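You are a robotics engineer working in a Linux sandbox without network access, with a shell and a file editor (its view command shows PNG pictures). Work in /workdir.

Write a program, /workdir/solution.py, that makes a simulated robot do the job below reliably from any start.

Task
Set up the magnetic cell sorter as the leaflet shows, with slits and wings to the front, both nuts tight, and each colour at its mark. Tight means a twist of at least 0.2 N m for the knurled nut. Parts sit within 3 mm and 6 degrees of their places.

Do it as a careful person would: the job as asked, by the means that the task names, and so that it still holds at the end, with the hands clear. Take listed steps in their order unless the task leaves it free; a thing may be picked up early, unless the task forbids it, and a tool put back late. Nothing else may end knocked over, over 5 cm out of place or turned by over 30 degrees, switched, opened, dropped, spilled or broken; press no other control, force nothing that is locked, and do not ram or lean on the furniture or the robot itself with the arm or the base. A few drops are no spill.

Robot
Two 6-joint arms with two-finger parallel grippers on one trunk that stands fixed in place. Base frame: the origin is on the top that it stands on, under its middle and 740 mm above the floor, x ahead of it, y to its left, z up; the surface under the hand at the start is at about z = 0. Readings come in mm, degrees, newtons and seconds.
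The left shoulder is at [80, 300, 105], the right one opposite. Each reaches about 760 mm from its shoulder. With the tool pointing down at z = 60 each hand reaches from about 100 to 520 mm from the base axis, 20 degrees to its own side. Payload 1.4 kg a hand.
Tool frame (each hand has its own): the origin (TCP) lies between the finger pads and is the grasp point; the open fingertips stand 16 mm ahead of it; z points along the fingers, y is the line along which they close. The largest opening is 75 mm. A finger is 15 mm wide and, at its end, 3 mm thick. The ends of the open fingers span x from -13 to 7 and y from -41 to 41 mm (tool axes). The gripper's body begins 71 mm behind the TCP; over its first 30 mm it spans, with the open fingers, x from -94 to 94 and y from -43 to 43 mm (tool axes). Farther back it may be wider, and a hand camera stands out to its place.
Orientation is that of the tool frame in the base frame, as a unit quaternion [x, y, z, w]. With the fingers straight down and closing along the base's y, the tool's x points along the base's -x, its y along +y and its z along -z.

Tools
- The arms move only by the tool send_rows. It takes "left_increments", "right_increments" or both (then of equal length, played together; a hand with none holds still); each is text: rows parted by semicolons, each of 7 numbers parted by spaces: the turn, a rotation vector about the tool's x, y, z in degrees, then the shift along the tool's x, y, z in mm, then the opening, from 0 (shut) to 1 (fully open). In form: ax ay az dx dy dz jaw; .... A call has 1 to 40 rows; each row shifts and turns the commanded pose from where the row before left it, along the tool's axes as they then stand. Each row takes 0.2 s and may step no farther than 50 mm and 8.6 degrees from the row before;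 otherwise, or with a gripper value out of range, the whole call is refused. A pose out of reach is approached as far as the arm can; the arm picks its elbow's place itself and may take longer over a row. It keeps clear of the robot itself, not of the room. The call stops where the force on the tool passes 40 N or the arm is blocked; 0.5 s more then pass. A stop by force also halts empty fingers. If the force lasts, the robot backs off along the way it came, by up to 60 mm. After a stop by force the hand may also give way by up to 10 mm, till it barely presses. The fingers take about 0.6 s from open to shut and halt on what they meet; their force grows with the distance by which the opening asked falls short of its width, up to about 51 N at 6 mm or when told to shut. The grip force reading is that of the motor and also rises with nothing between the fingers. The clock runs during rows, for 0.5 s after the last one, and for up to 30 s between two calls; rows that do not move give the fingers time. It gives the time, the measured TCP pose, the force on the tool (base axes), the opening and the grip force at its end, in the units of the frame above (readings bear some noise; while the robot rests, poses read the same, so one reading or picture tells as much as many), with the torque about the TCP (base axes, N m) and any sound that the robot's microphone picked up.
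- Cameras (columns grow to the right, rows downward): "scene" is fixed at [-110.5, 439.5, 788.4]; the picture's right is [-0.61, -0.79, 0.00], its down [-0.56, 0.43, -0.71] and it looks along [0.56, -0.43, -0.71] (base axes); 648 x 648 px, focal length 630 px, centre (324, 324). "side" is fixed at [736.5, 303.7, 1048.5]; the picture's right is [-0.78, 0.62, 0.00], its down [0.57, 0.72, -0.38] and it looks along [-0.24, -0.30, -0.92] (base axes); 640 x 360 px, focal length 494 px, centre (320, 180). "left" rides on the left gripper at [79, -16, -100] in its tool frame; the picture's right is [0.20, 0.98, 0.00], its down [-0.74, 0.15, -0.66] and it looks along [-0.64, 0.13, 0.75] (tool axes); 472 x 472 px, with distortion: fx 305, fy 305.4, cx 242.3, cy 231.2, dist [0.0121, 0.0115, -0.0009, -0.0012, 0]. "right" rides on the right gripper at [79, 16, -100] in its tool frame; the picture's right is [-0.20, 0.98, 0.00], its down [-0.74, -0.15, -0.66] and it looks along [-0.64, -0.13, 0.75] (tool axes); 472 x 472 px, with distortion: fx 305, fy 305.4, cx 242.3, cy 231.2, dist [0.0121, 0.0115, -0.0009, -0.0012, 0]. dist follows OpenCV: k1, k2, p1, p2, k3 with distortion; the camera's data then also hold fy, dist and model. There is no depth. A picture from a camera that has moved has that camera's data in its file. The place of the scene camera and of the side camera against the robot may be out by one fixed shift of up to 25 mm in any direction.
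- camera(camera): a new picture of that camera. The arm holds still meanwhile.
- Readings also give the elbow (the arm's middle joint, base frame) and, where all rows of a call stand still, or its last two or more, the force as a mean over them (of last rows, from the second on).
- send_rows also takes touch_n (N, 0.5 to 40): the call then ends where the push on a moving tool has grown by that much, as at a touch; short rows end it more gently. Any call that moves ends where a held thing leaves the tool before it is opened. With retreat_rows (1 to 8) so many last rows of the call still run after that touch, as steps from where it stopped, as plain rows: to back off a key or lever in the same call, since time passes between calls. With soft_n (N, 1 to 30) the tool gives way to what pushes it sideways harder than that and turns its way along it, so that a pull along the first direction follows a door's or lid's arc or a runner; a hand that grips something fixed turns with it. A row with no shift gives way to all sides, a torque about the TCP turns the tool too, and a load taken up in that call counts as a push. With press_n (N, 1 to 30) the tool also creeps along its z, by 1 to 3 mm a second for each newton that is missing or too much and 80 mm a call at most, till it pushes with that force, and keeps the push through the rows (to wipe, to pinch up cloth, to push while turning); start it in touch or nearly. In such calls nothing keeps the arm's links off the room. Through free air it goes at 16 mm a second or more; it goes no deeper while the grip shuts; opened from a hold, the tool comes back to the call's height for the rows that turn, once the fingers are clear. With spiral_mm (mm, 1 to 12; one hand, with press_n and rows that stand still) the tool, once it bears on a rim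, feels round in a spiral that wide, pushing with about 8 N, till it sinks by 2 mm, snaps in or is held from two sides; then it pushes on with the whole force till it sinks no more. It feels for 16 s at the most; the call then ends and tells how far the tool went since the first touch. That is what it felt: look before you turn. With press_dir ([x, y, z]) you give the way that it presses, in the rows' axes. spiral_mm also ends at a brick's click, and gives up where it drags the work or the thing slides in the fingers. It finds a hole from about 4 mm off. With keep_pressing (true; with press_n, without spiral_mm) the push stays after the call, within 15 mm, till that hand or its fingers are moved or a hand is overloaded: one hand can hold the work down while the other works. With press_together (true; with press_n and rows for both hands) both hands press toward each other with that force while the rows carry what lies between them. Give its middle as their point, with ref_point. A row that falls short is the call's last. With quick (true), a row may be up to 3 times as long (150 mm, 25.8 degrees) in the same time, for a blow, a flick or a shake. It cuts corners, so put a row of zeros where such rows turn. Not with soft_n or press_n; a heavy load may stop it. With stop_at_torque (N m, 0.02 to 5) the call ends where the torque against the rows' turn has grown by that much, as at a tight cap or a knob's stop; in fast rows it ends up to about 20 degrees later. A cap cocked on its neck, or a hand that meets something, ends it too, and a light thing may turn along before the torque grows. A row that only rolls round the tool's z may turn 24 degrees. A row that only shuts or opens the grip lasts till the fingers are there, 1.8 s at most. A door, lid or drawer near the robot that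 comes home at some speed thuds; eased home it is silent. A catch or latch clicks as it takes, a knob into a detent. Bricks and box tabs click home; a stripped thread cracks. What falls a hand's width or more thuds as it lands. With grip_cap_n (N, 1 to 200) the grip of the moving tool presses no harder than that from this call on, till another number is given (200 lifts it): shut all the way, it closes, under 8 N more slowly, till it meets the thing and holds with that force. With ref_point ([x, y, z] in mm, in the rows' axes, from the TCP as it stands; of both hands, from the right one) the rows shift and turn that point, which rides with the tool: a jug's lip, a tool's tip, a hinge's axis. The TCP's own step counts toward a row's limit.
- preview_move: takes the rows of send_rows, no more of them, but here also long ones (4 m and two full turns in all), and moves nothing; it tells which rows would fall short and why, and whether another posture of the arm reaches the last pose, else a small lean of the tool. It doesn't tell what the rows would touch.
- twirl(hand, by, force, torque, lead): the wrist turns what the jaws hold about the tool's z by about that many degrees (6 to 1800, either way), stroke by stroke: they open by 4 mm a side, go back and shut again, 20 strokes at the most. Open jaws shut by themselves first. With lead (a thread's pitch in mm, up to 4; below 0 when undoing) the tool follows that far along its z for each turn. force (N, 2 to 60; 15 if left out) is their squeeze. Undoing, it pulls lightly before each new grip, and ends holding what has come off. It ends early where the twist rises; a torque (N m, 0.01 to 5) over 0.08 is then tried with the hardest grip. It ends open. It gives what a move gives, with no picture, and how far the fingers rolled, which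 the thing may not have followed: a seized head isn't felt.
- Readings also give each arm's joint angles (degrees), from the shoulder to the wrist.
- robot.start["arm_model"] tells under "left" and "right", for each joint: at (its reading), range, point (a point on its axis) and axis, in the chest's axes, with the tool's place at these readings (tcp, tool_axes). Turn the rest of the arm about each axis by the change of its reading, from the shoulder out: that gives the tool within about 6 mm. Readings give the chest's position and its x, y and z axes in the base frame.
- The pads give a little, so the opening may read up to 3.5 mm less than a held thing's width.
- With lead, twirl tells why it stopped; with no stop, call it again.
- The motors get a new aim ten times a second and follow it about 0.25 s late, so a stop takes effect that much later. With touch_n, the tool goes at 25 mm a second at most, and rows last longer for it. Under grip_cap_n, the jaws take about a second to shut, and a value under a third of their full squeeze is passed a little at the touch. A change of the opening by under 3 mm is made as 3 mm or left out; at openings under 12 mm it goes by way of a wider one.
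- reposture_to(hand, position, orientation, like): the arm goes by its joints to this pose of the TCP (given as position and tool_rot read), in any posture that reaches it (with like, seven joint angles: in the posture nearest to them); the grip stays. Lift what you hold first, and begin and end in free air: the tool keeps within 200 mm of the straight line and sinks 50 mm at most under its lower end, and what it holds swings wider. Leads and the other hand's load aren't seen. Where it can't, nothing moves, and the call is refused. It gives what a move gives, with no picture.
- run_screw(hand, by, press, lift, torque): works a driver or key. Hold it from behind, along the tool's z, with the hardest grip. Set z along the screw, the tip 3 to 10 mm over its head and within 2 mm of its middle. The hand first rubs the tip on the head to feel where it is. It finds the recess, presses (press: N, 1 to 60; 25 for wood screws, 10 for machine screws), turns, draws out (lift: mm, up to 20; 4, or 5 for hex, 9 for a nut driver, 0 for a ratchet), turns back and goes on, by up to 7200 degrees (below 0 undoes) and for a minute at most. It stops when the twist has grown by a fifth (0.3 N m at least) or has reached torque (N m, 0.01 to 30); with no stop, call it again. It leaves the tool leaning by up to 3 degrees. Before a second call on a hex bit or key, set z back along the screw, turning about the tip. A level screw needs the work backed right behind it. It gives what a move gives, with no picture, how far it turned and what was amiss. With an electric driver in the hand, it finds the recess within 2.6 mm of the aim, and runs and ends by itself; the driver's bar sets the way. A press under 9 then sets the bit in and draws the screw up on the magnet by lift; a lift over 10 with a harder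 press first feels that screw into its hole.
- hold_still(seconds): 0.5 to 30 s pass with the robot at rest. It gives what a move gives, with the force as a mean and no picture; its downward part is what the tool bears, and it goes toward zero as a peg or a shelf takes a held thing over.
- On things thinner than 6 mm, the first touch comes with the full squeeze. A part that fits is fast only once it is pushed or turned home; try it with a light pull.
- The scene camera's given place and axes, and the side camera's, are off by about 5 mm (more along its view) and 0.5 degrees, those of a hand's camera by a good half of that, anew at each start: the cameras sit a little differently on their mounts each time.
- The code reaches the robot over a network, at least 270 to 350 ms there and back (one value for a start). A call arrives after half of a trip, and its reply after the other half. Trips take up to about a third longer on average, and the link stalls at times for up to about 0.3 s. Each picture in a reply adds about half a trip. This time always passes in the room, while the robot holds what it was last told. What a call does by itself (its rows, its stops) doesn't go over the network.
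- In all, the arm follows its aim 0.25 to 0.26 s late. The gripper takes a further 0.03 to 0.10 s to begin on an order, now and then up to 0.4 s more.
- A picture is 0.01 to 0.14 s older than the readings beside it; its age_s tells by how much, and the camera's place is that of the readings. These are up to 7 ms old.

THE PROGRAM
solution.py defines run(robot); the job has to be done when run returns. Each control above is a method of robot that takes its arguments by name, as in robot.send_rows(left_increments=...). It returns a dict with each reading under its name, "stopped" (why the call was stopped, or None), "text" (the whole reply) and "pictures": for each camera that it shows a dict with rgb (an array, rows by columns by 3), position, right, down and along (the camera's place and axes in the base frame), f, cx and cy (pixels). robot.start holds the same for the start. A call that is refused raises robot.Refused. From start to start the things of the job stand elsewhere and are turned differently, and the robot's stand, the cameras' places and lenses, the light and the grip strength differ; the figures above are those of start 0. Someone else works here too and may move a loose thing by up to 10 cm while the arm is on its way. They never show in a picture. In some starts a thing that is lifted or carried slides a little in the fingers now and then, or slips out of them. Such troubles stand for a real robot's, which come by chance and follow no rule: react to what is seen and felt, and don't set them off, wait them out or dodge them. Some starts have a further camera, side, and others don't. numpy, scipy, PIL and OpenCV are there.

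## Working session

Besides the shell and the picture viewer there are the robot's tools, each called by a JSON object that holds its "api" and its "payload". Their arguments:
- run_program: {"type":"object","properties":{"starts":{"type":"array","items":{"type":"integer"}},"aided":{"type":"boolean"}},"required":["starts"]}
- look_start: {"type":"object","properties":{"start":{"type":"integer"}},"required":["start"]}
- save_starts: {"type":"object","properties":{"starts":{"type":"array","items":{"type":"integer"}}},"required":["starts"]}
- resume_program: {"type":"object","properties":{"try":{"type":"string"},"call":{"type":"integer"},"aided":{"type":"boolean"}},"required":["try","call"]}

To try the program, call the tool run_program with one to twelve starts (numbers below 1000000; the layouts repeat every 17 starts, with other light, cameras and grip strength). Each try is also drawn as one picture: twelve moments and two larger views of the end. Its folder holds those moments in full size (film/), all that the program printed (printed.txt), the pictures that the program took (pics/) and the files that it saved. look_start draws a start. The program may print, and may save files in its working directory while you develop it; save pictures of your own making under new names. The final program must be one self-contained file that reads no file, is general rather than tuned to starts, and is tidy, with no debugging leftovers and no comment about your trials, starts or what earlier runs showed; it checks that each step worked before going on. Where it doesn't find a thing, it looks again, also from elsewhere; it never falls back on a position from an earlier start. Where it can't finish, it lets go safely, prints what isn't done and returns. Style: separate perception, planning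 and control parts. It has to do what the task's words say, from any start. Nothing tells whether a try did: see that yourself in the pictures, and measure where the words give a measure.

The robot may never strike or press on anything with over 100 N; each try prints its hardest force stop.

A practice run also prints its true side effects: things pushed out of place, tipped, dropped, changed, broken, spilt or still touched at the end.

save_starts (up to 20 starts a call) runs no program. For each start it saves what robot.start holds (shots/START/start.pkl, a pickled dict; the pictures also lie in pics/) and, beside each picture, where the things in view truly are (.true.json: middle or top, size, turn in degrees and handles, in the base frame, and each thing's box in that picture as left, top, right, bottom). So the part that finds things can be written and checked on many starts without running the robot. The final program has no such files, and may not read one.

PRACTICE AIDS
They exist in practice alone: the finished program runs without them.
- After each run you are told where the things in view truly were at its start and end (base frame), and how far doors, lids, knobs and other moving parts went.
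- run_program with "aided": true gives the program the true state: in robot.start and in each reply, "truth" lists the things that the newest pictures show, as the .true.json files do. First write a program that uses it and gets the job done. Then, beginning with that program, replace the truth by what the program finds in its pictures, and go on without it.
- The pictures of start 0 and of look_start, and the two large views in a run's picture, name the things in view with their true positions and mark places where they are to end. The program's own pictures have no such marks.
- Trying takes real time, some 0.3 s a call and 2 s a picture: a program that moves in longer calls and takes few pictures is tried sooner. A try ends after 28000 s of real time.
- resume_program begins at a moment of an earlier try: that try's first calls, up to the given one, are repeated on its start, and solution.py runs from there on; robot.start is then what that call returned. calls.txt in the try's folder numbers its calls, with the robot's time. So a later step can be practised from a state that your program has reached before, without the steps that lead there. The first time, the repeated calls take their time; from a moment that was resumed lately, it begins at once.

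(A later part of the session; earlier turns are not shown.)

View /workdir/v/a.png

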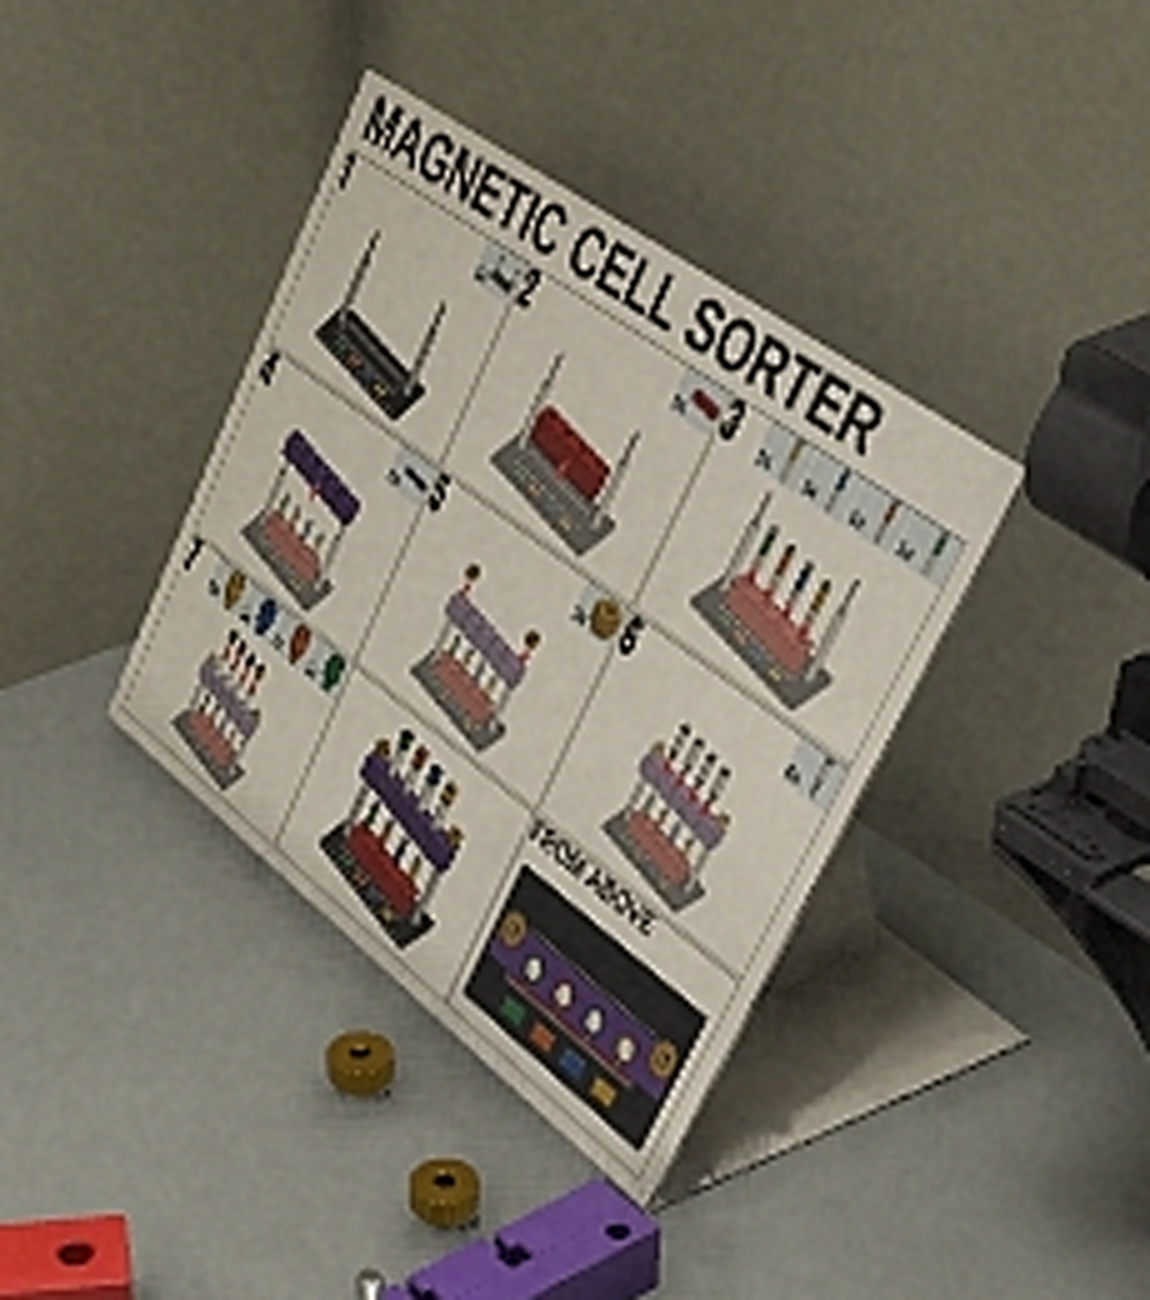

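View /workdir/v/b.png

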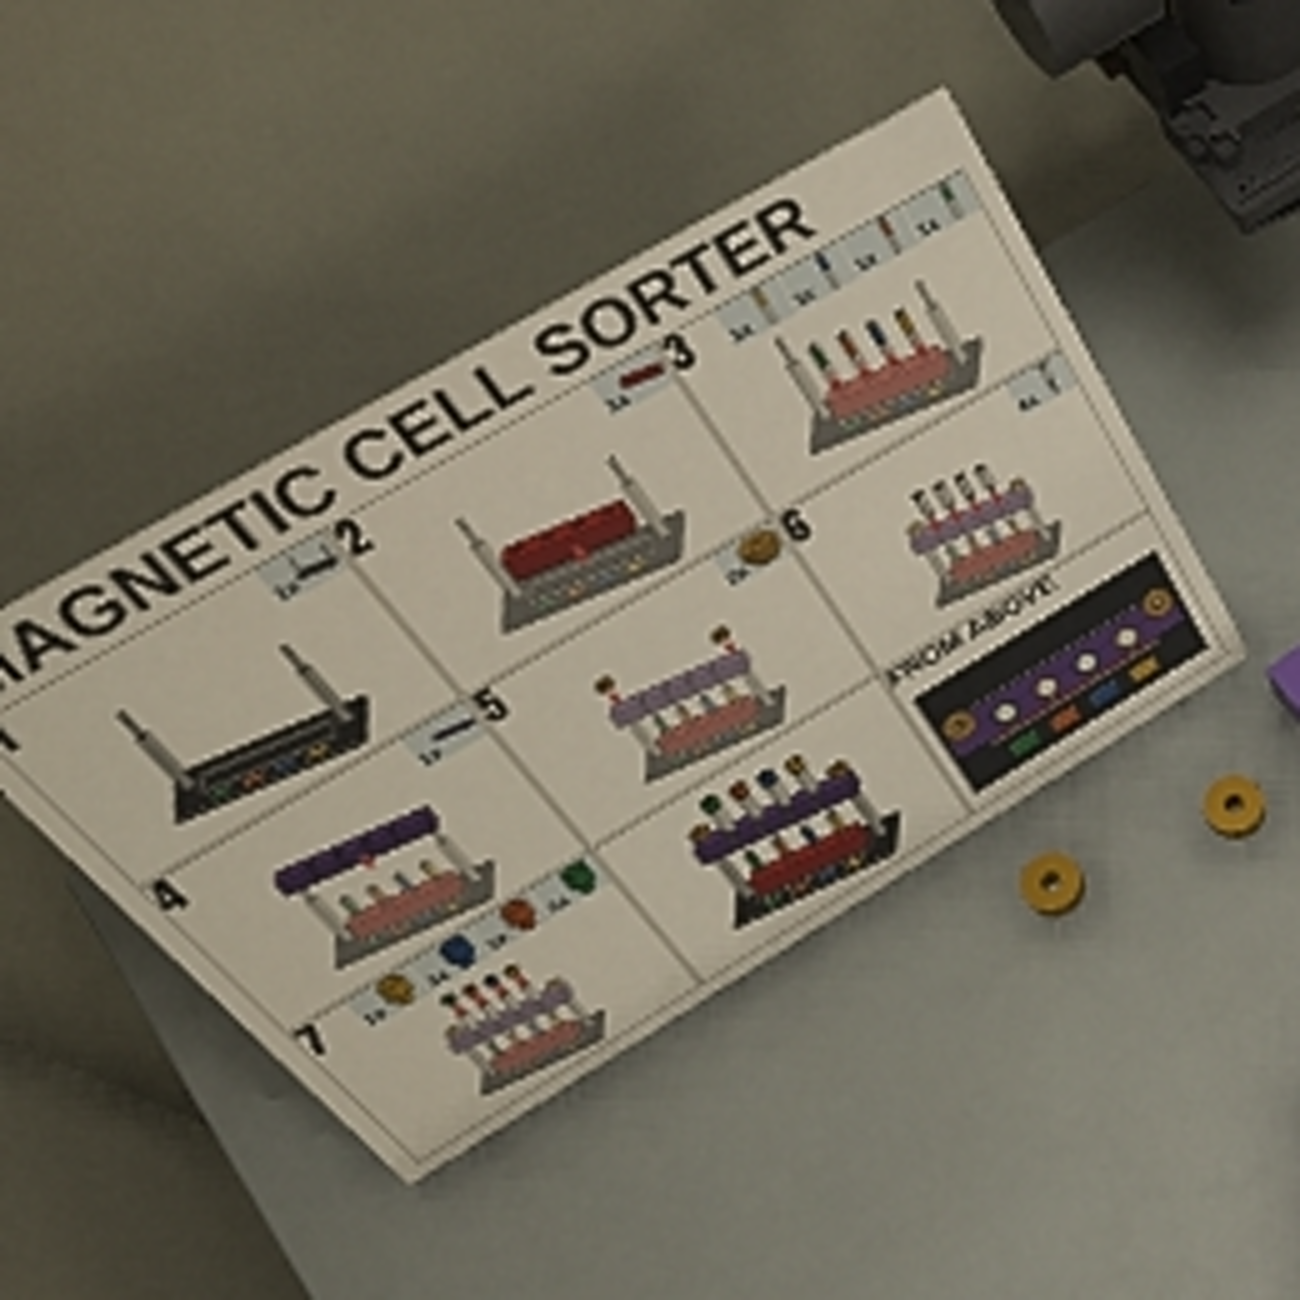

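```bash
cd /workdir; python3 -c "
import cv2, numpy as np, glob, os, json
for k,ss in enumerate([range(0,6),range(6,12),range(12,17)]):
    ims=[cv2.imread(f'shots/{s}/pics/000_scene.png') for s in ss]
    for i,s in zip(ims,ss): cv2.putText(i,str(s),(10,30),0,1,(0,255,255),2)
    while len(ims)<6: ims.append(np.zeros_like(ims[0]))
    cv2.imwrite(f'v/sc{k}.png',np.vstack([np.hstack(ims[:3]),np.hstack(ims[3:])]))
for k,ss in enumerate([range(0,9),range(9,17)]):
    ims=[cv2.imread(f'shots/{s}/pics/000_side.png') for s in ss]
    for i,s in zip(ims,ss): cv2.putText(i,str(s),(10,30),0,1,(0,255,255),2)
    while len(ims)<9: ims.append(np.zeros_like(ims[0]))
    cv2.imwrite(f'v/si{k}.png',np.vstack([np.hstack(ims[:3]),np.hstack(ims[3:6]),np.hstack(ims[6:])]))
for s in range(17):
    t=json.load(open(f'shots/{s}/pics/000_scene.true.json'))['things']
    print('---',s, json.load(open(f'shots/{s}/pics/000_scene.json'))['position'],json.load(open(f'shots/{s}/pics/000_side.json'))['position'])
    by={}
    for o in t: by.setdefault(o['name'],[]).append(tuple(int(v) for v in o['centre'])+(int(o['yaw']),o['tilt']))
    for k,v in by.items(): print('  ',k,v)
"
```

```text
--- 0 [-110.5, 439.5, 788.4] [736.5, 303.7, 1048.5]
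   sorter stand [(425, 128, 77, -73, 0)]
   collecting rack [(677, 92, 18, -120, 0)]
   magnet bar [(551, -29, 15, 91, 0)]
   collecting tube [(166, 109, 42, 172, 0), (253, 96, 42, 172, 0), (122, 115, 42, 172, 0), (209, 102, 42, 172, 0)]
   separation column [(242, 34, 52, -163, 0), (200, 21, 52, -163, 0), (158, 9, 52, -163, 0), (116, -4, 52, -163, 0)]
   cell strainer [(262, 232, 14, -66, 0), (442, -107, 14, -176, 0), (334, -90, 14, -155, 0), (65, -173, 11, 142, 90)]
   knurled nut [(701, -124, 8, -166, 0)]
--- 1 [-86.4, 389.7, 726.1] [650.0, 346.9, 1037.8]
   sorter stand [(443, -132, 77, -109, 0)]
   collecting rack [(567, 125, 18, 97, 0)]
   magnet bar [(728, 93, 15, -148, 0)]
   collecting tube [(254, 142, 42, -178, 0), (341, 145, 42, -178, 0), (210, 140, 42, -178, 0), (298, 144, 42, -178, 0)]
   separation column [(307, 47, 52, -173, 0), (264, 41, 52, -173, 0), (220, 36, 52, -173, 0), (176, 31, 52, -173, 0)]
   cell strainer [(270, -222, 14, 14, 0), (206, -153, 14, -179, 0), (401, 119, 14, 152, 0), (187, -27, 11, 8, 90)]
   knurled nut [(712, -92, 8, 161, 0)]
--- 2 [-32.3, -197.2, 874.4] [558.6, 297.9, 1079.8]
   sorter stand [(502, -35, 77, -179, 0)]
   collecting rack [(543, 123, 18, -146, 0)]
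   magnet bar [(761, 150, 15, -89, 0)]
   collecting tube [(304, 101, 42, 166, 0), (390, 80, 42, 166, 0), (261, 111, 42, 166, 0), (347, 90, 42, 166, 0)]
   separation column [(312, -5, 52, 177, 0), (268, -3, 52, 177, 0), (225, -1, 52, 177, 0), (181, 2, 52, 177, 0)]
   cell strainer [(169, 97, 14, -30, 0), (112, 91, 14, 105, 0), (262, 207, 14, 102, 0), (548, -153, 14, 95, 0)]
   knurled nut [(659, -99, 8, 165, 0)]
--- 3 [985.0, 257.7, 869.4] [603.3, 458.8, 1336.3]
   sorter stand [(509, -5, 77, 85, 0)]
   collecting rack [(519, 256, 18, 178, 0)]
   magnet bar [(765, 37, 15, 175, 0)]
   collecting tube [(313, 86, 42, -178, 0), (401, 89, 42, -178, 0), (270, 85, 42, -178, 0), (357, 88, 42, -178, 0)]
   separation column [(286, 10, 52, -170, 0), (243, 2, 52, -170, 0), (200, -6, 52, -170, 0), (156, -14, 52, -170, 0)]
   cell strainer [(76, -50, 14, 39, 0), (403, -138, 14, 84, 0), (189, 135, 14, -46, 0), (376, 162, 14, 117, 0)]
   knurled nut [(637, -36, 8, -171, 0)]
--- 4 [-378.3, 579.5, 893.1] [409.8, -62.7, 1123.6]
   sorter stand [(494, -195, 77, 104, 0)]
   collecting rack [(563, 10, 18, -154, 0)]
   magnet bar [(777, 50, 15, -121, 0)]
   collecting tube [(222, 90, 42, -177, 0), (310, 96, 42, -177, 0), (178, 88, 42, -177, 0), (266, 93, 42, -177, 0)]
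   separation column [(321, 25, 52, -176, 0), (277, 22, 52, -176, 0), (233, 19, 52, -176, 0), (189, 16, 52, -176, 0)]
   cell strainer [(283, 275, 14, -173, 0), (214, -228, 14, -81, 0), (287, -164, 14, 80, 0), (440, 177, 14, -149, 0)]
   knurled nut [(781, -91, 8, -66, 0)]
--- 5 [-206.3, 177.9, 735.8] [-535.2, 717.0, 1298.2]
   sorter stand [(499, 155, 77, 115, 0)]
   collecting rack [(447, -124, 18, -153, 0)]
   magnet bar [(791, 61, 15, -80, 0)]
   collecting tube [(255, 74, 42, -170, 0), (341, 90, 42, -170, 0), (211, 66, 42, -170, 0), (298, 82, 42, -170, 0)]
   separation column [(251, -1, 52, -180, 0), (207, -1, 52, -180, 0), (163, -1, 52, -180, 0), (119, -1, 52, -180, 0)]
   cell strainer [(366, -39, 14, 96, 0), (356, 146, 14, 127, 0), (489, -39, 14, 5, 0), (207, 182, 14, 164, 0)]
   knurled nut [(751, -144, 8, -170, 0)]
--- 6 [-89.2, 345.3, 816.1] [599.5, 266.4, 1073.3]
   sorter stand [(429, -162, 77, -101, 0)]
   collecting rack [(589, 159, 18, -73, 0)]
   magnet bar [(642, -14, 15, -179, 0)]
   collecting tube [(182, 98, 42, 176, 0), (270, 92, 42, 176, 0), (138, 101, 42, 176, 0), (226, 95, 42, 176, 0)]
   separation column [(277, 22, 52, 176, 0), (234, 25, 52, 176, 0), (190, 28, 52, 176, 0), (146, 32, 52, 176, 0)]
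   cell strainer [(445, 144, 14, 178, 0), (315, 270, 14, -172, 0), (398, 164, 14, 99, 0), (401, 114, 14, 60, 0)]
   knurled nut [(762, -93, 8, 172, 0)]
--- 7 [-156.2, -179.0, 771.1] [736.2, 407.8, 1382.9]
   sorter stand [(520, -20, 77, -174, 0)]
   collecting rack [(730, 97, 18, -113, 0)]
   magnet bar [(531, 189, 15, -79, 0)]
   collecting tube [(259, 100, 42, 165, 0), (344, 76, 42, 165, 0), (217, 111, 42, 165, 0), (302, 88, 42, 165, 0)]
   separation column [(351, 18, 52, -179, 0), (307, 18, 52, -179, 0), (263, 18, 52, -179, 0), (219, 17, 52, -179, 0)]
   cell strainer [(119, 18, 14, 178, 0), (330, -176, 14, 46, 0), (399, -193, 14, -167, 0), (350, -118, 14, -12, 0)]
   knurled nut [(779, -65, 8, 92, 0)]
--- 8 [45.2, -296.8, 925.7] [603.4, 317.3, 1074.3]
   sorter stand [(469, -7, 77, 22, 0)]
   collecting rack [(694, 74, 18, -44, 0)]
   magnet bar [(514, 261, 15, -29, 0)]
   collecting tube [(203, 100, 42, -180, 0), (291, 100, 42, -180, 0), (159, 100, 42, -180, 0), (247, 100, 42, -180, 0)]
   separation column [(279, -1, 52, -176, 0), (235, -4, 52, -176, 0), (192, -7, 52, -176, 0), (148, -10, 52, -176, 0)]
   cell strainer [(471, -165, 14, 66, 0), (89, -161, 14, -45, 0), (267, 269, 14, -94, 0), (186, 49, 14, 104, 0)]
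   knurled nut [(763, -39, 8, -179, 0)]
--- 9 [-504.7, 260.8, 982.8] [-614.3, 805.4, 1228.7]
   sorter stand [(357, 96, 77, 90, 0)]
   collecting rack [(519, 222, 18, -30, 0)]
   magnet bar [(679, 47, 15, 176, 0)]
   collecting tube [(136, 148, 42, -160, 0), (218, 178, 42, -160, 0), (94, 133, 42, -160, 0), (177, 163, 42, -160, 0)]
   separation column [(228, 2, 52, 177, 0), (184, 4, 52, 177, 0), (140, 7, 52, 177, 0), (96, 9, 52, 177, 0)]
   cell strainer [(85, -142, 14, 119, 0), (323, -223, 14, 81, 0), (533, 112, 14, 1, 0), (388, -115, 14, 19, 0)]
   knurled nut [(671, -41, 8, 4, 0)]
--- 10 [-229.5, 238.8, 722.2] [739.6, 265.7, 1062.5]
   sorter stand [(717, 105, 77, 111, 0)]
   collecting rack [(470, -14, 18, 2, 0)]
   magnet bar [(640, -144, 15, -179, 0)]
   collecting tube [(212, 130, 42, 160, 0), (295, 100, 42, 160, 0), (171, 145, 42, 160, 0), (253, 115, 42, 160, 0)]
   separation column [(261, 23, 52, 180, 0), (217, 24, 52, 180, 0), (173, 24, 52, 180, 0), (129, 24, 52, 180, 0)]
   cell strainer [(500, 168, 14, -172, 0), (169, 253, 14, 35, 0), (384, 211, 14, 146, 0), (100, -144, 14, -54, 0)]
   knurled nut [(733, -79, 8, -150, 0)]
--- 11 [-242.3, 357.4, 656.0] [482.5, -47.7, 1117.2]
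   sorter stand [(470, -23, 77, -180, 0)]
   collecting rack [(729, 70, 18, -69, 0)]
   magnet bar [(479, 209, 15, -68, 0)]
   collecting tube [(276, 187, 42, -174, 0), (363, 196, 42, -174, 0), (232, 182, 42, -174, 0), (320, 191, 42, -174, 0)]
   separation column [(238, 30, 52, -164, 0), (196, 17, 52, -164, 0), (154, 5, 52, -164, 0), (112, -7, 52, -164, 0)]
   cell strainer [(538, -124, 14, -167, 0), (359, 75, 14, 98, 0), (586, -128, 14, 138, 0), (286, -262, 14, -127, 0)]
   knurled nut [(724, -113, 8, -121, 0)]
--- 12 [-487.9, 459.3, 877.7] [521.5, 5.5, 1115.3]
   sorter stand [(555, 165, 77, 137, 0)]
   collecting rack [(675, -157, 18, 177, 0)]
   magnet bar [(695, -13, 15, 177, 0)]
   collecting tube [(290, 195, 42, 168, 0), (376, 176, 42, 168, 0), (247, 204, 42, 168, 0), (333, 185, 42, 168, 0)]
   separation column [(259, 19, 52, 175, 0), (215, 22, 52, 175, 0), (172, 26, 52, 175, 0), (128, 29, 52, 175, 0)]
   cell strainer [(358, -107, 14, 172, 0), (478, -86, 14, -94, 0), (426, 14, 14, -101, 0), (397, -156, 14, -40, 0)]
   knurled nut [(742, -81, 8, 160, 0)]
--- 13 [-381.4, -905.5, 1047.8] [467.7, -206.1, 1097.9]
   sorter stand [(359, -177, 77, -7, 0)]
   collecting rack [(102, -144, 18, -22, 0)]
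   magnet bar [(163, 85, 15, -150, 0)]
   collecting tube [(201, -493, 42, -68, 0), (168, -411, 42, -68, 0), (217, -534, 42, -68, 0), (184, -452, 42, -68, 0)]
   separation column [(296, -354, 52, -96, 0), (291, -397, 52, -96, 0), (287, -441, 52, -96, 0), (282, -485, 52, -96, 0)]
   cell strainer [(415, -322, 14, -68, 0), (80, -584, 14, 86, 0), (519, -317, 14, 61, 0), (457, -472, 14, 73, 0)]
   knurled nut [(360, 65, 8, -89, 0)]
--- 14 [-254.1, 288.7, 729.0] [538.8, 310.4, 1153.7]
   sorter stand [(457, -168, 77, -94, 0)]
   collecting rack [(783, 50, 18, 159, 0)]
   magnet bar [(543, 153, 15, -40, 0)]
   collecting tube [(197, 186, 42, 143, 0), (267, 133, 42, 143, 0), (162, 213, 42, 143, 0), (232, 159, 42, 143, 0)]
   separation column [(349, -11, 52, 172, 0), (306, -5, 52, 172, 0), (262, 1, 52, 172, 0), (218, 7, 52, 172, 0)]
   cell strainer [(344, -90, 14, -27, 0), (156, 43, 14, 37, 0), (384, 73, 14, -144, 0)]
   knurled nut [(702, -95, 8, 161, 0), (571, -133, 8, -65, 0)]
--- 15 [-316.9, 335.6, 737.0] [813.6, 409.7, 1396.1]
   sorter stand [(398, -68, 77, 179, 0)]
   collecting rack [(520, 94, 18, 102, 0)]
   magnet bar [(726, -11, 15, -168, 0)]
   collecting tube [(195, 161, 42, -168, 0), (281, 180, 42, -168, 0), (152, 152, 42, -168, 0), (238, 170, 42, -168, 0)]
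   separation column [(231, 4, 52, -176, 0), (187, 2, 52, -176, 0), (143, -1, 52, -176, 0), (99, -4, 52, -176, 0)]
   cell strainer [(9, -114, 14, 162, 0), (208, 66, 14, 0, 0), (393, 134, 14, 130, 0), (191, -185, 14, 11, 0)]
   knurled nut [(678, -129, 8, 165, 0)]
--- 16 [-147.4, 261.0, 762.2] [605.9, 91.9, 1050.1]
   sorter stand [(499, 66, 77, -77, 0)]
   collecting rack [(744, 140, 18, -173, 0)]
   magnet bar [(762, 20, 15, 0, 0)]
   collecting tube [(225, 85, 42, 167, 0), (310, 66, 42, 167, 0), (182, 95, 42, 167, 0), (267, 76, 42, 167, 0)]
   separation column [(296, -15, 52, 173, 0), (252, -9, 52, 173, 0), (208, -3, 52, 173, 0), (165, 3, 52, 173, 0)]
   cell strainer [(189, 202, 14, 31, 0), (97, 32, 14, -17, 0), (292, -179, 14, 147, 0), (242, 268, 14, -3, 0)]
   knurled nut [(767, -35, 8, -166, 0)]
```

View /workdir/v/sc0.png

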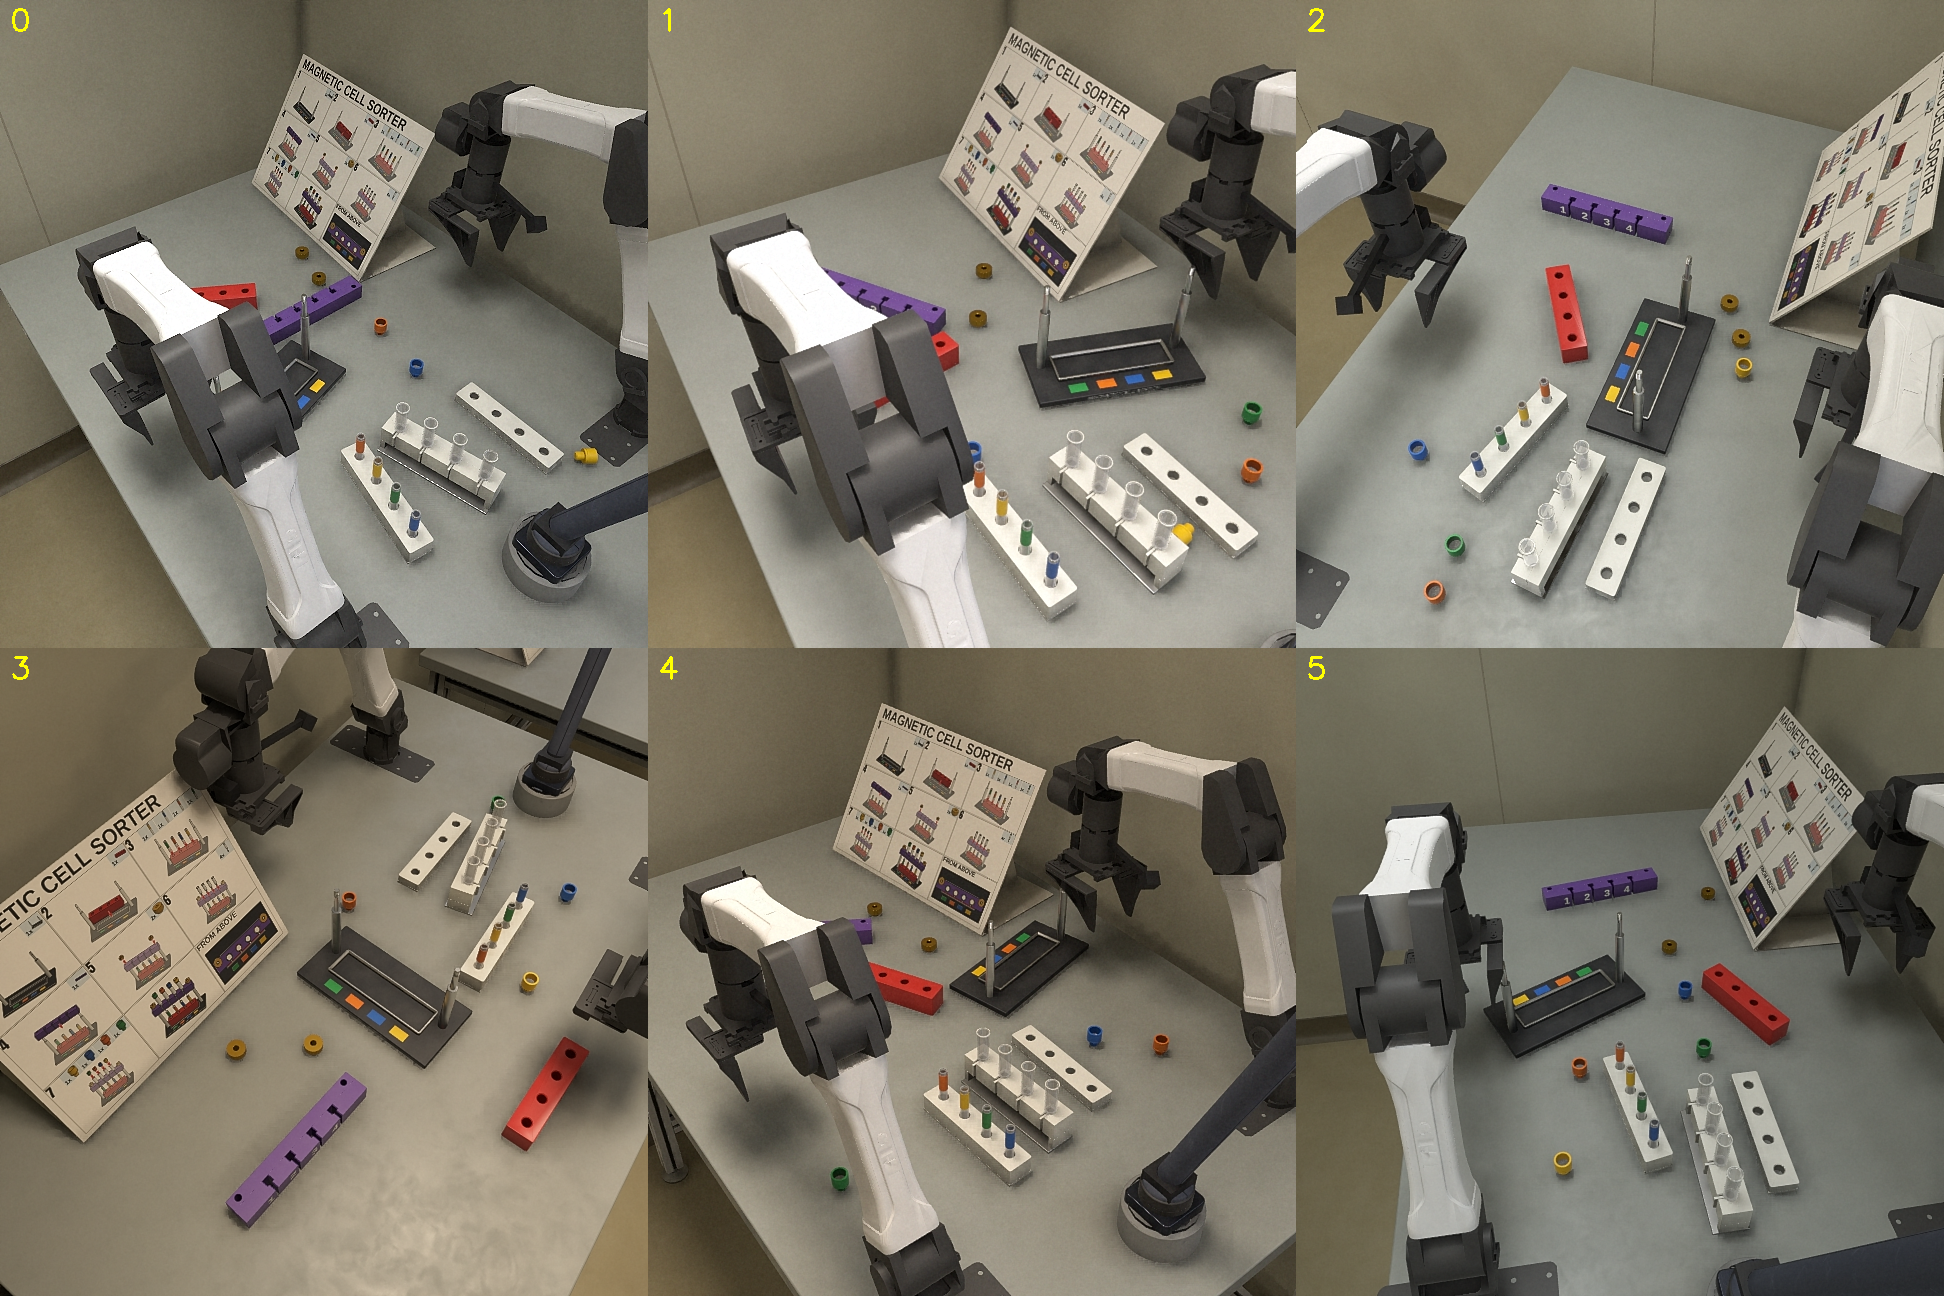

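View /workdir/v/si0.png

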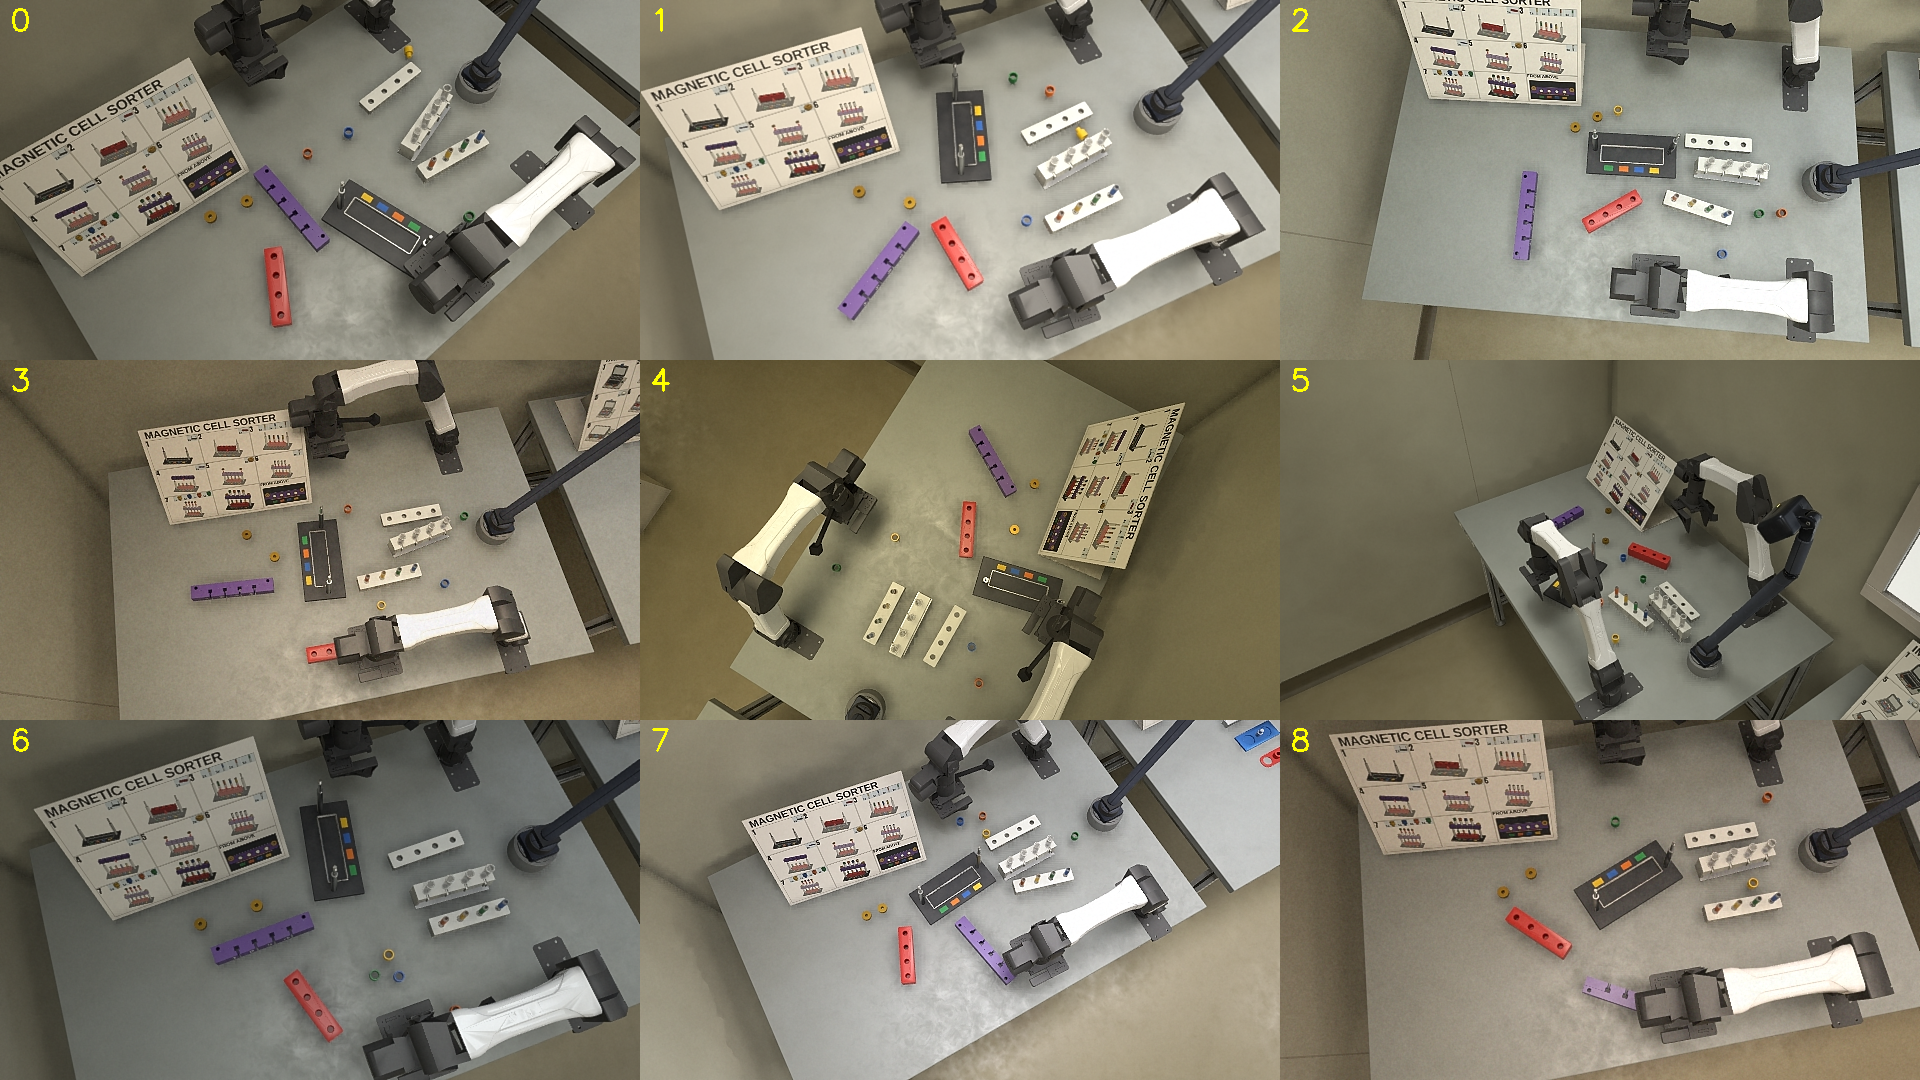

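View /workdir/v/si1.png

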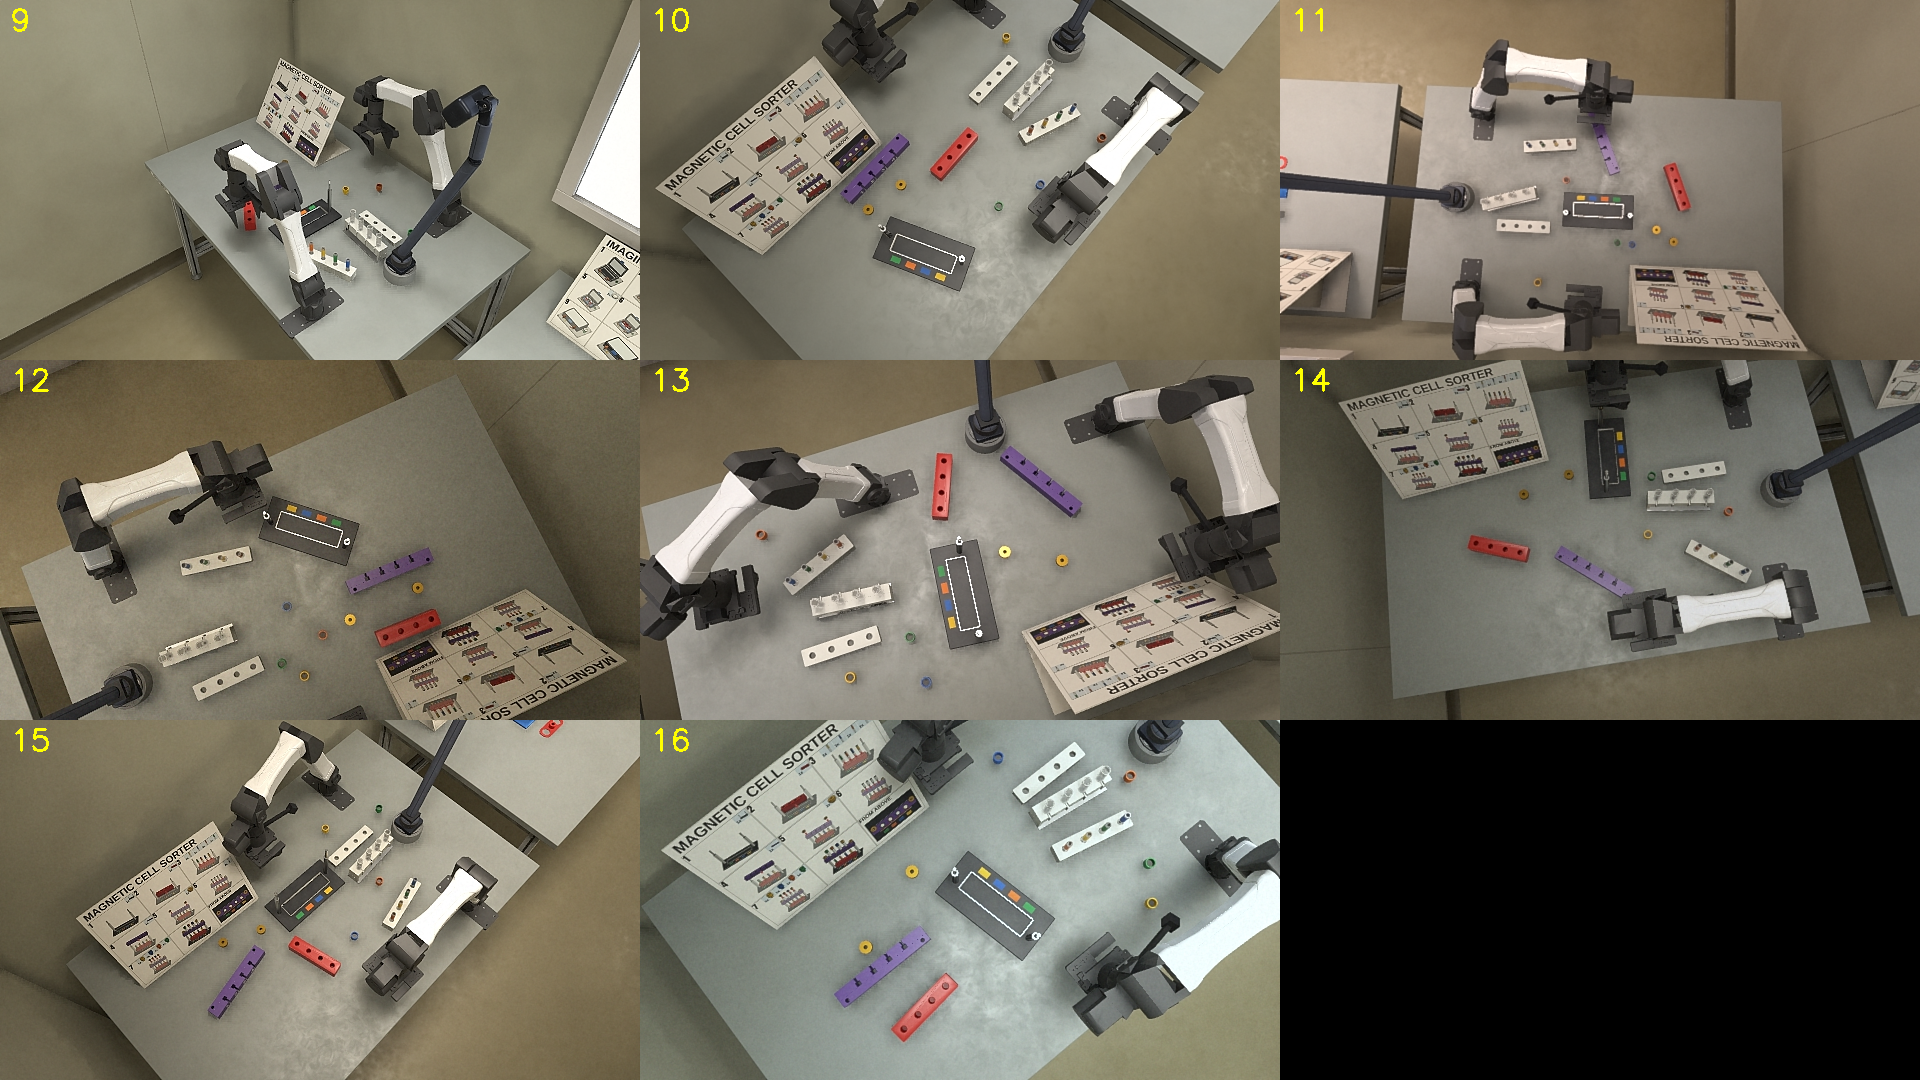

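```bash
mkdir -p /workdir/src /workdir/dev; cd /workdir; cat > dev/fitkin.py <<'E'
import pickle, numpy as np
from scipy.spatial.transform import Rotation as Rot
np.set_printoptions(precision=2,suppress=True,linewidth=200)
for s in [0,1,5,13]:
    d=pickle.load(open(f'shots/{s}/start.pkl','rb'))
    print(s,d['chest position'],d['chest axes'])
    for h in ['left','right']:
        m=d['arm_model'][h]
        P=np.array(m['point']);A=np.array(m['axis']);tcp=np.array(m['tcp']);T=np.array(m['tool_axes'])
        print(h,m['at'],P[0],np.linalg.norm(P[3]-P[1]),np.linalg.norm(P[4]-P[3]))
        # J5 -> J6 axis
        d6=np.cross(A[4],A[5]); 
        print('  56',(P[5]-P[4])@d6,(P[5]-P[4])@A[5],(P[5]-P[4])@A[4],' tcp-J6',T@(tcp-P[5]),' tcp-J7',T@(tcp-P[6]), 'A7 in tool',T@A[6], 'A6',T@A[5])
        p=d['pictures'][h]
        R=Rot.from_quat(d[h+'_tool_rot']).as_matrix()
        print('  cam',R.T@(p['position']-np.array(d[h+'_position'])),np.round(R.T@p['right'],3).tolist(),np.round(R.T@p['along'],3).tolist(),p['f'],p['cx'],p['cy'],p['dist'].tolist(),p['rgb'].shape)
    for c in ['scene','side']:
        p=d['pictures'][c]; print('  ',c,p['f'],p['cx'],p['cy'],p.get('dist'))
E
python3 dev/fitkin.py; which gcc g++ cc; python3 -c "import numba" ; python3 -c "import matplotlib; print(matplotlib.__version__)"; pip list 2>/dev/null | head -50
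```

```text
0 [0.0, 0.0, 105.1] [[1.0, 0.0, 0.0], [0.0, 1.0, 0.0], [0.0, 0.0, 1.0]]
left [0.48, 25.15, 0.0, 74.87, 80.69, 89.48, 0.58] [ 60.  300.  -40.9] 264.02774475422086 252.24898414067002
  56 74.019135472 39.52246000000002 0.024239999999988826  tcp-J6 [ 83.53   0.33 166.27]  tcp-J7 [ 43.97  -0.05 130.97] A7 in tool [-0. -0. -1.] A6 [-1.   -0.01 -0.  ]
  cam [  78.84  -17.15 -100.23] [0.203, 0.979, 0.001] [-0.642, 0.133, 0.755] 305.0 242.3 231.2 [0.0121, 0.0115, -0.0009, -0.0012, 0.0] (472, 472, 3)
right [0.45, 25.32, 0.0, 73.57, 82.67, 89.34, 0.61] [  60.  -300.   -40.9] 264.0547481110688 252.21669254829268
  56 -73.95449935200003 -39.527339999999995 0.0075000000000113864  tcp-J6 [ 83.48  -0.43 166.36]  tcp-J7 [ 43.93  -0.01 130.96] A7 in tool [-0.  0.  1.] A6 [ 1.   -0.01  0.  ]
  cam [ 78.2   16.9  -99.99] [-0.202, 0.979, -0.001] [-0.643, -0.132, 0.754] 305.0 242.3 231.2 [0.0121, 0.0115, -0.0009, -0.0012, 0.0] (472, 472, 3)
   scene 629.8 324.0 324.0 None
   side 494.5 320.0 180.0 None
1 [-0.3, 0.1, 105.1] [[1.0, 0.0, 0.0], [0.0, 1.0, 0.0], [0.0, 0.0, 1.0]]
left [0.51, 25.11, 0.0, 76.16, 78.93, 89.37, 0.68] [ 60.  300.  -40.9] 264.03372890598655 252.2504509411232
  56 73.97630319 39.547230000000006 0.0536999999999887  tcp-J6 [ 83.54   0.46 166.39]  tcp-J7 [ 43.96  -0.04 131.06] A7 in tool [-0. -0. -1.] A6 [-1.   -0.01 -0.  ]
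  cam [  79.16  -15.49 -100.13] [0.201, 0.98, 0.003] [-0.645, 0.13, 0.753] 305.0 242.3 231.2 [0.0121, 0.0115, -0.0009, -0.0012, 0.0] (472, 472, 3)
right [0.48, 25.95, 0.0, 73.86, 81.14, 89.37, 0.64] [  60.  -300.   -40.9] 264.00759458773155 252.20969450042958
  56 -74.05438474900002 -39.534849999999956 -0.01788999999998825  tcp-J6 [ 83.53  -0.45 166.23]  tcp-J7 [ 44.01   0.05 130.96] A7 in tool [-0.  0.  1.] A6 [ 1.   -0.01  0.  ]
  cam [ 78.36  15.09 -99.46] [-0.203, 0.979, 0.0] [-0.645, -0.134, 0.752] 305.0 242.3 231.2 [0.0121, 0.0115, -0.0009, -0.0012, 0.0] (472, 472, 3)
   scene 728.4 324.0 324.0 None
   side 491.6 320.0 180.0 None
5 [-0.0, -0.1, 104.9] [[1.0, 0.0, 0.0], [0.0, 1.0, 0.0], [0.0, 0.0, 1.0]]
left [0.45, 24.96, 0.0, 73.9, 81.1, 89.33, 0.49] [ 60.  300.  -40.9] 264.0510556691641 252.22597011410224
  56 73.93617794799998 39.54322000000002 0.008879999999988786  tcp-J6 [ 83.52   0.33 166.35]  tcp-J7 [ 43.99  -0.02 130.98] A7 in tool [-0.  0. -1.] A6 [-1.   -0.01 -0.  ]
  cam [ 78.8 -17.3 -99.9] [0.204, 0.979, 0.0] [-0.643, 0.134, 0.754] 305.0 242.3 231.2 [0.0121, 0.0115, -0.0009, -0.0012, 0.0] (472, 472, 3)
right [0.5, 26.13, 0.0, 73.39, 81.99, 89.21, -0.49] [  60.  -300.   -40.9] 264.0451665908694 252.29617515927586
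  56 -73.989488568 -39.460139999999996 -0.029999999999988647  tcp-J6 [ 83.44   0.37 166.27]  tcp-J7 [ 43.96  -0.03 131.01] A7 in tool [-0. -0.  1.] A6 [ 1.    0.01 -0.  ]
  cam [ 78.14  17.2  -99.88] [-0.203, 0.979, 0.001] [-0.643, -0.134, 0.754] 305.0 242.3 231.2 [0.0121, 0.0115, -0.0009, -0.0012, 0.0] (472, 472, 3)
   scene 637.7 324.0 324.0 None
   side 494.5 320.0 180.0 None
13 [-0.1, -0.0, 104.9] [[1.0, 0.0, 0.0], [0.0, 1.0, 0.0], [0.0, 0.0, 1.0]]
left [0.44, 25.06, 0.0, 75.83, 79.48, 89.37, 0.66] [ 60.  300.  -40.9] 264.0388607762123 252.2228578063455
  56 73.95023930800002 39.58384000000002 0.10107000000001154  tcp-J6 [ 83.51   0.46 166.35]  tcp-J7 [ 43.94   0.02 131.  ] A7 in tool [ 0. -0. -1.] A6 [-1.   -0.01  0.  ]
  cam [  77.57  -16.9  -100.27] [0.203, 0.979, 0.001] [-0.643, 0.133, 0.755] 305.0 242.3 231.2 [0.0121, 0.0115, -0.0009, -0.0012, 0.0] (472, 472, 3)
right [-62.13, 21.86, 0.0, 80.07, 77.52, 90.73, -61.74] [  60.  -300.   -40.9] 264.0689871984213 252.1988302907053
  56 -73.97685966 -39.55664000000003 -0.023800000000001615  tcp-J6 [ 62.71  34.86 166.34]  tcp-J7 [ 44.01   0.08 131.01] A7 in tool [ 0. -0.  1.] A6 [ 0.47  0.88 -0.  ]
  cam [ 79.94  16.97 -99.52] [-0.201, 0.98, -0.0] [-0.645, -0.132, 0.753] 305.0 242.3 231.2 [0.0121, 0.0115, -0.0009, -0.0012, 0.0] (472, 472, 3)
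   scene 890.2 324.0 324.0 None
   side 468.9 320.0 180.0 Nonewhich: no gcc in (/usr/local/sbin:/usr/local/bin:/usr/sbin:/usr/bin:/sbin:/bin)
which: no g++ in (/usr/local/sbin:/usr/local/bin:/usr/sbin:/usr/bin:/sbin:/bin)
which: no cc in (/usr/local/sbin:/usr/local/bin:/usr/sbin:/usr/bin:/sbin:/bin)
Traceback (most recent call last):
  File "<string>", line 1, in <module>
    import numba
ModuleNotFoundError: No module named 'numba'
Traceback (most recent call last):
  File "<string>", line 1, in <module>
    import matplotlib; print(matplotlib.__version__)
    ^^^^^^^^^^^^^^^^^
ModuleNotFoundError: No module named 'matplotlib'
```

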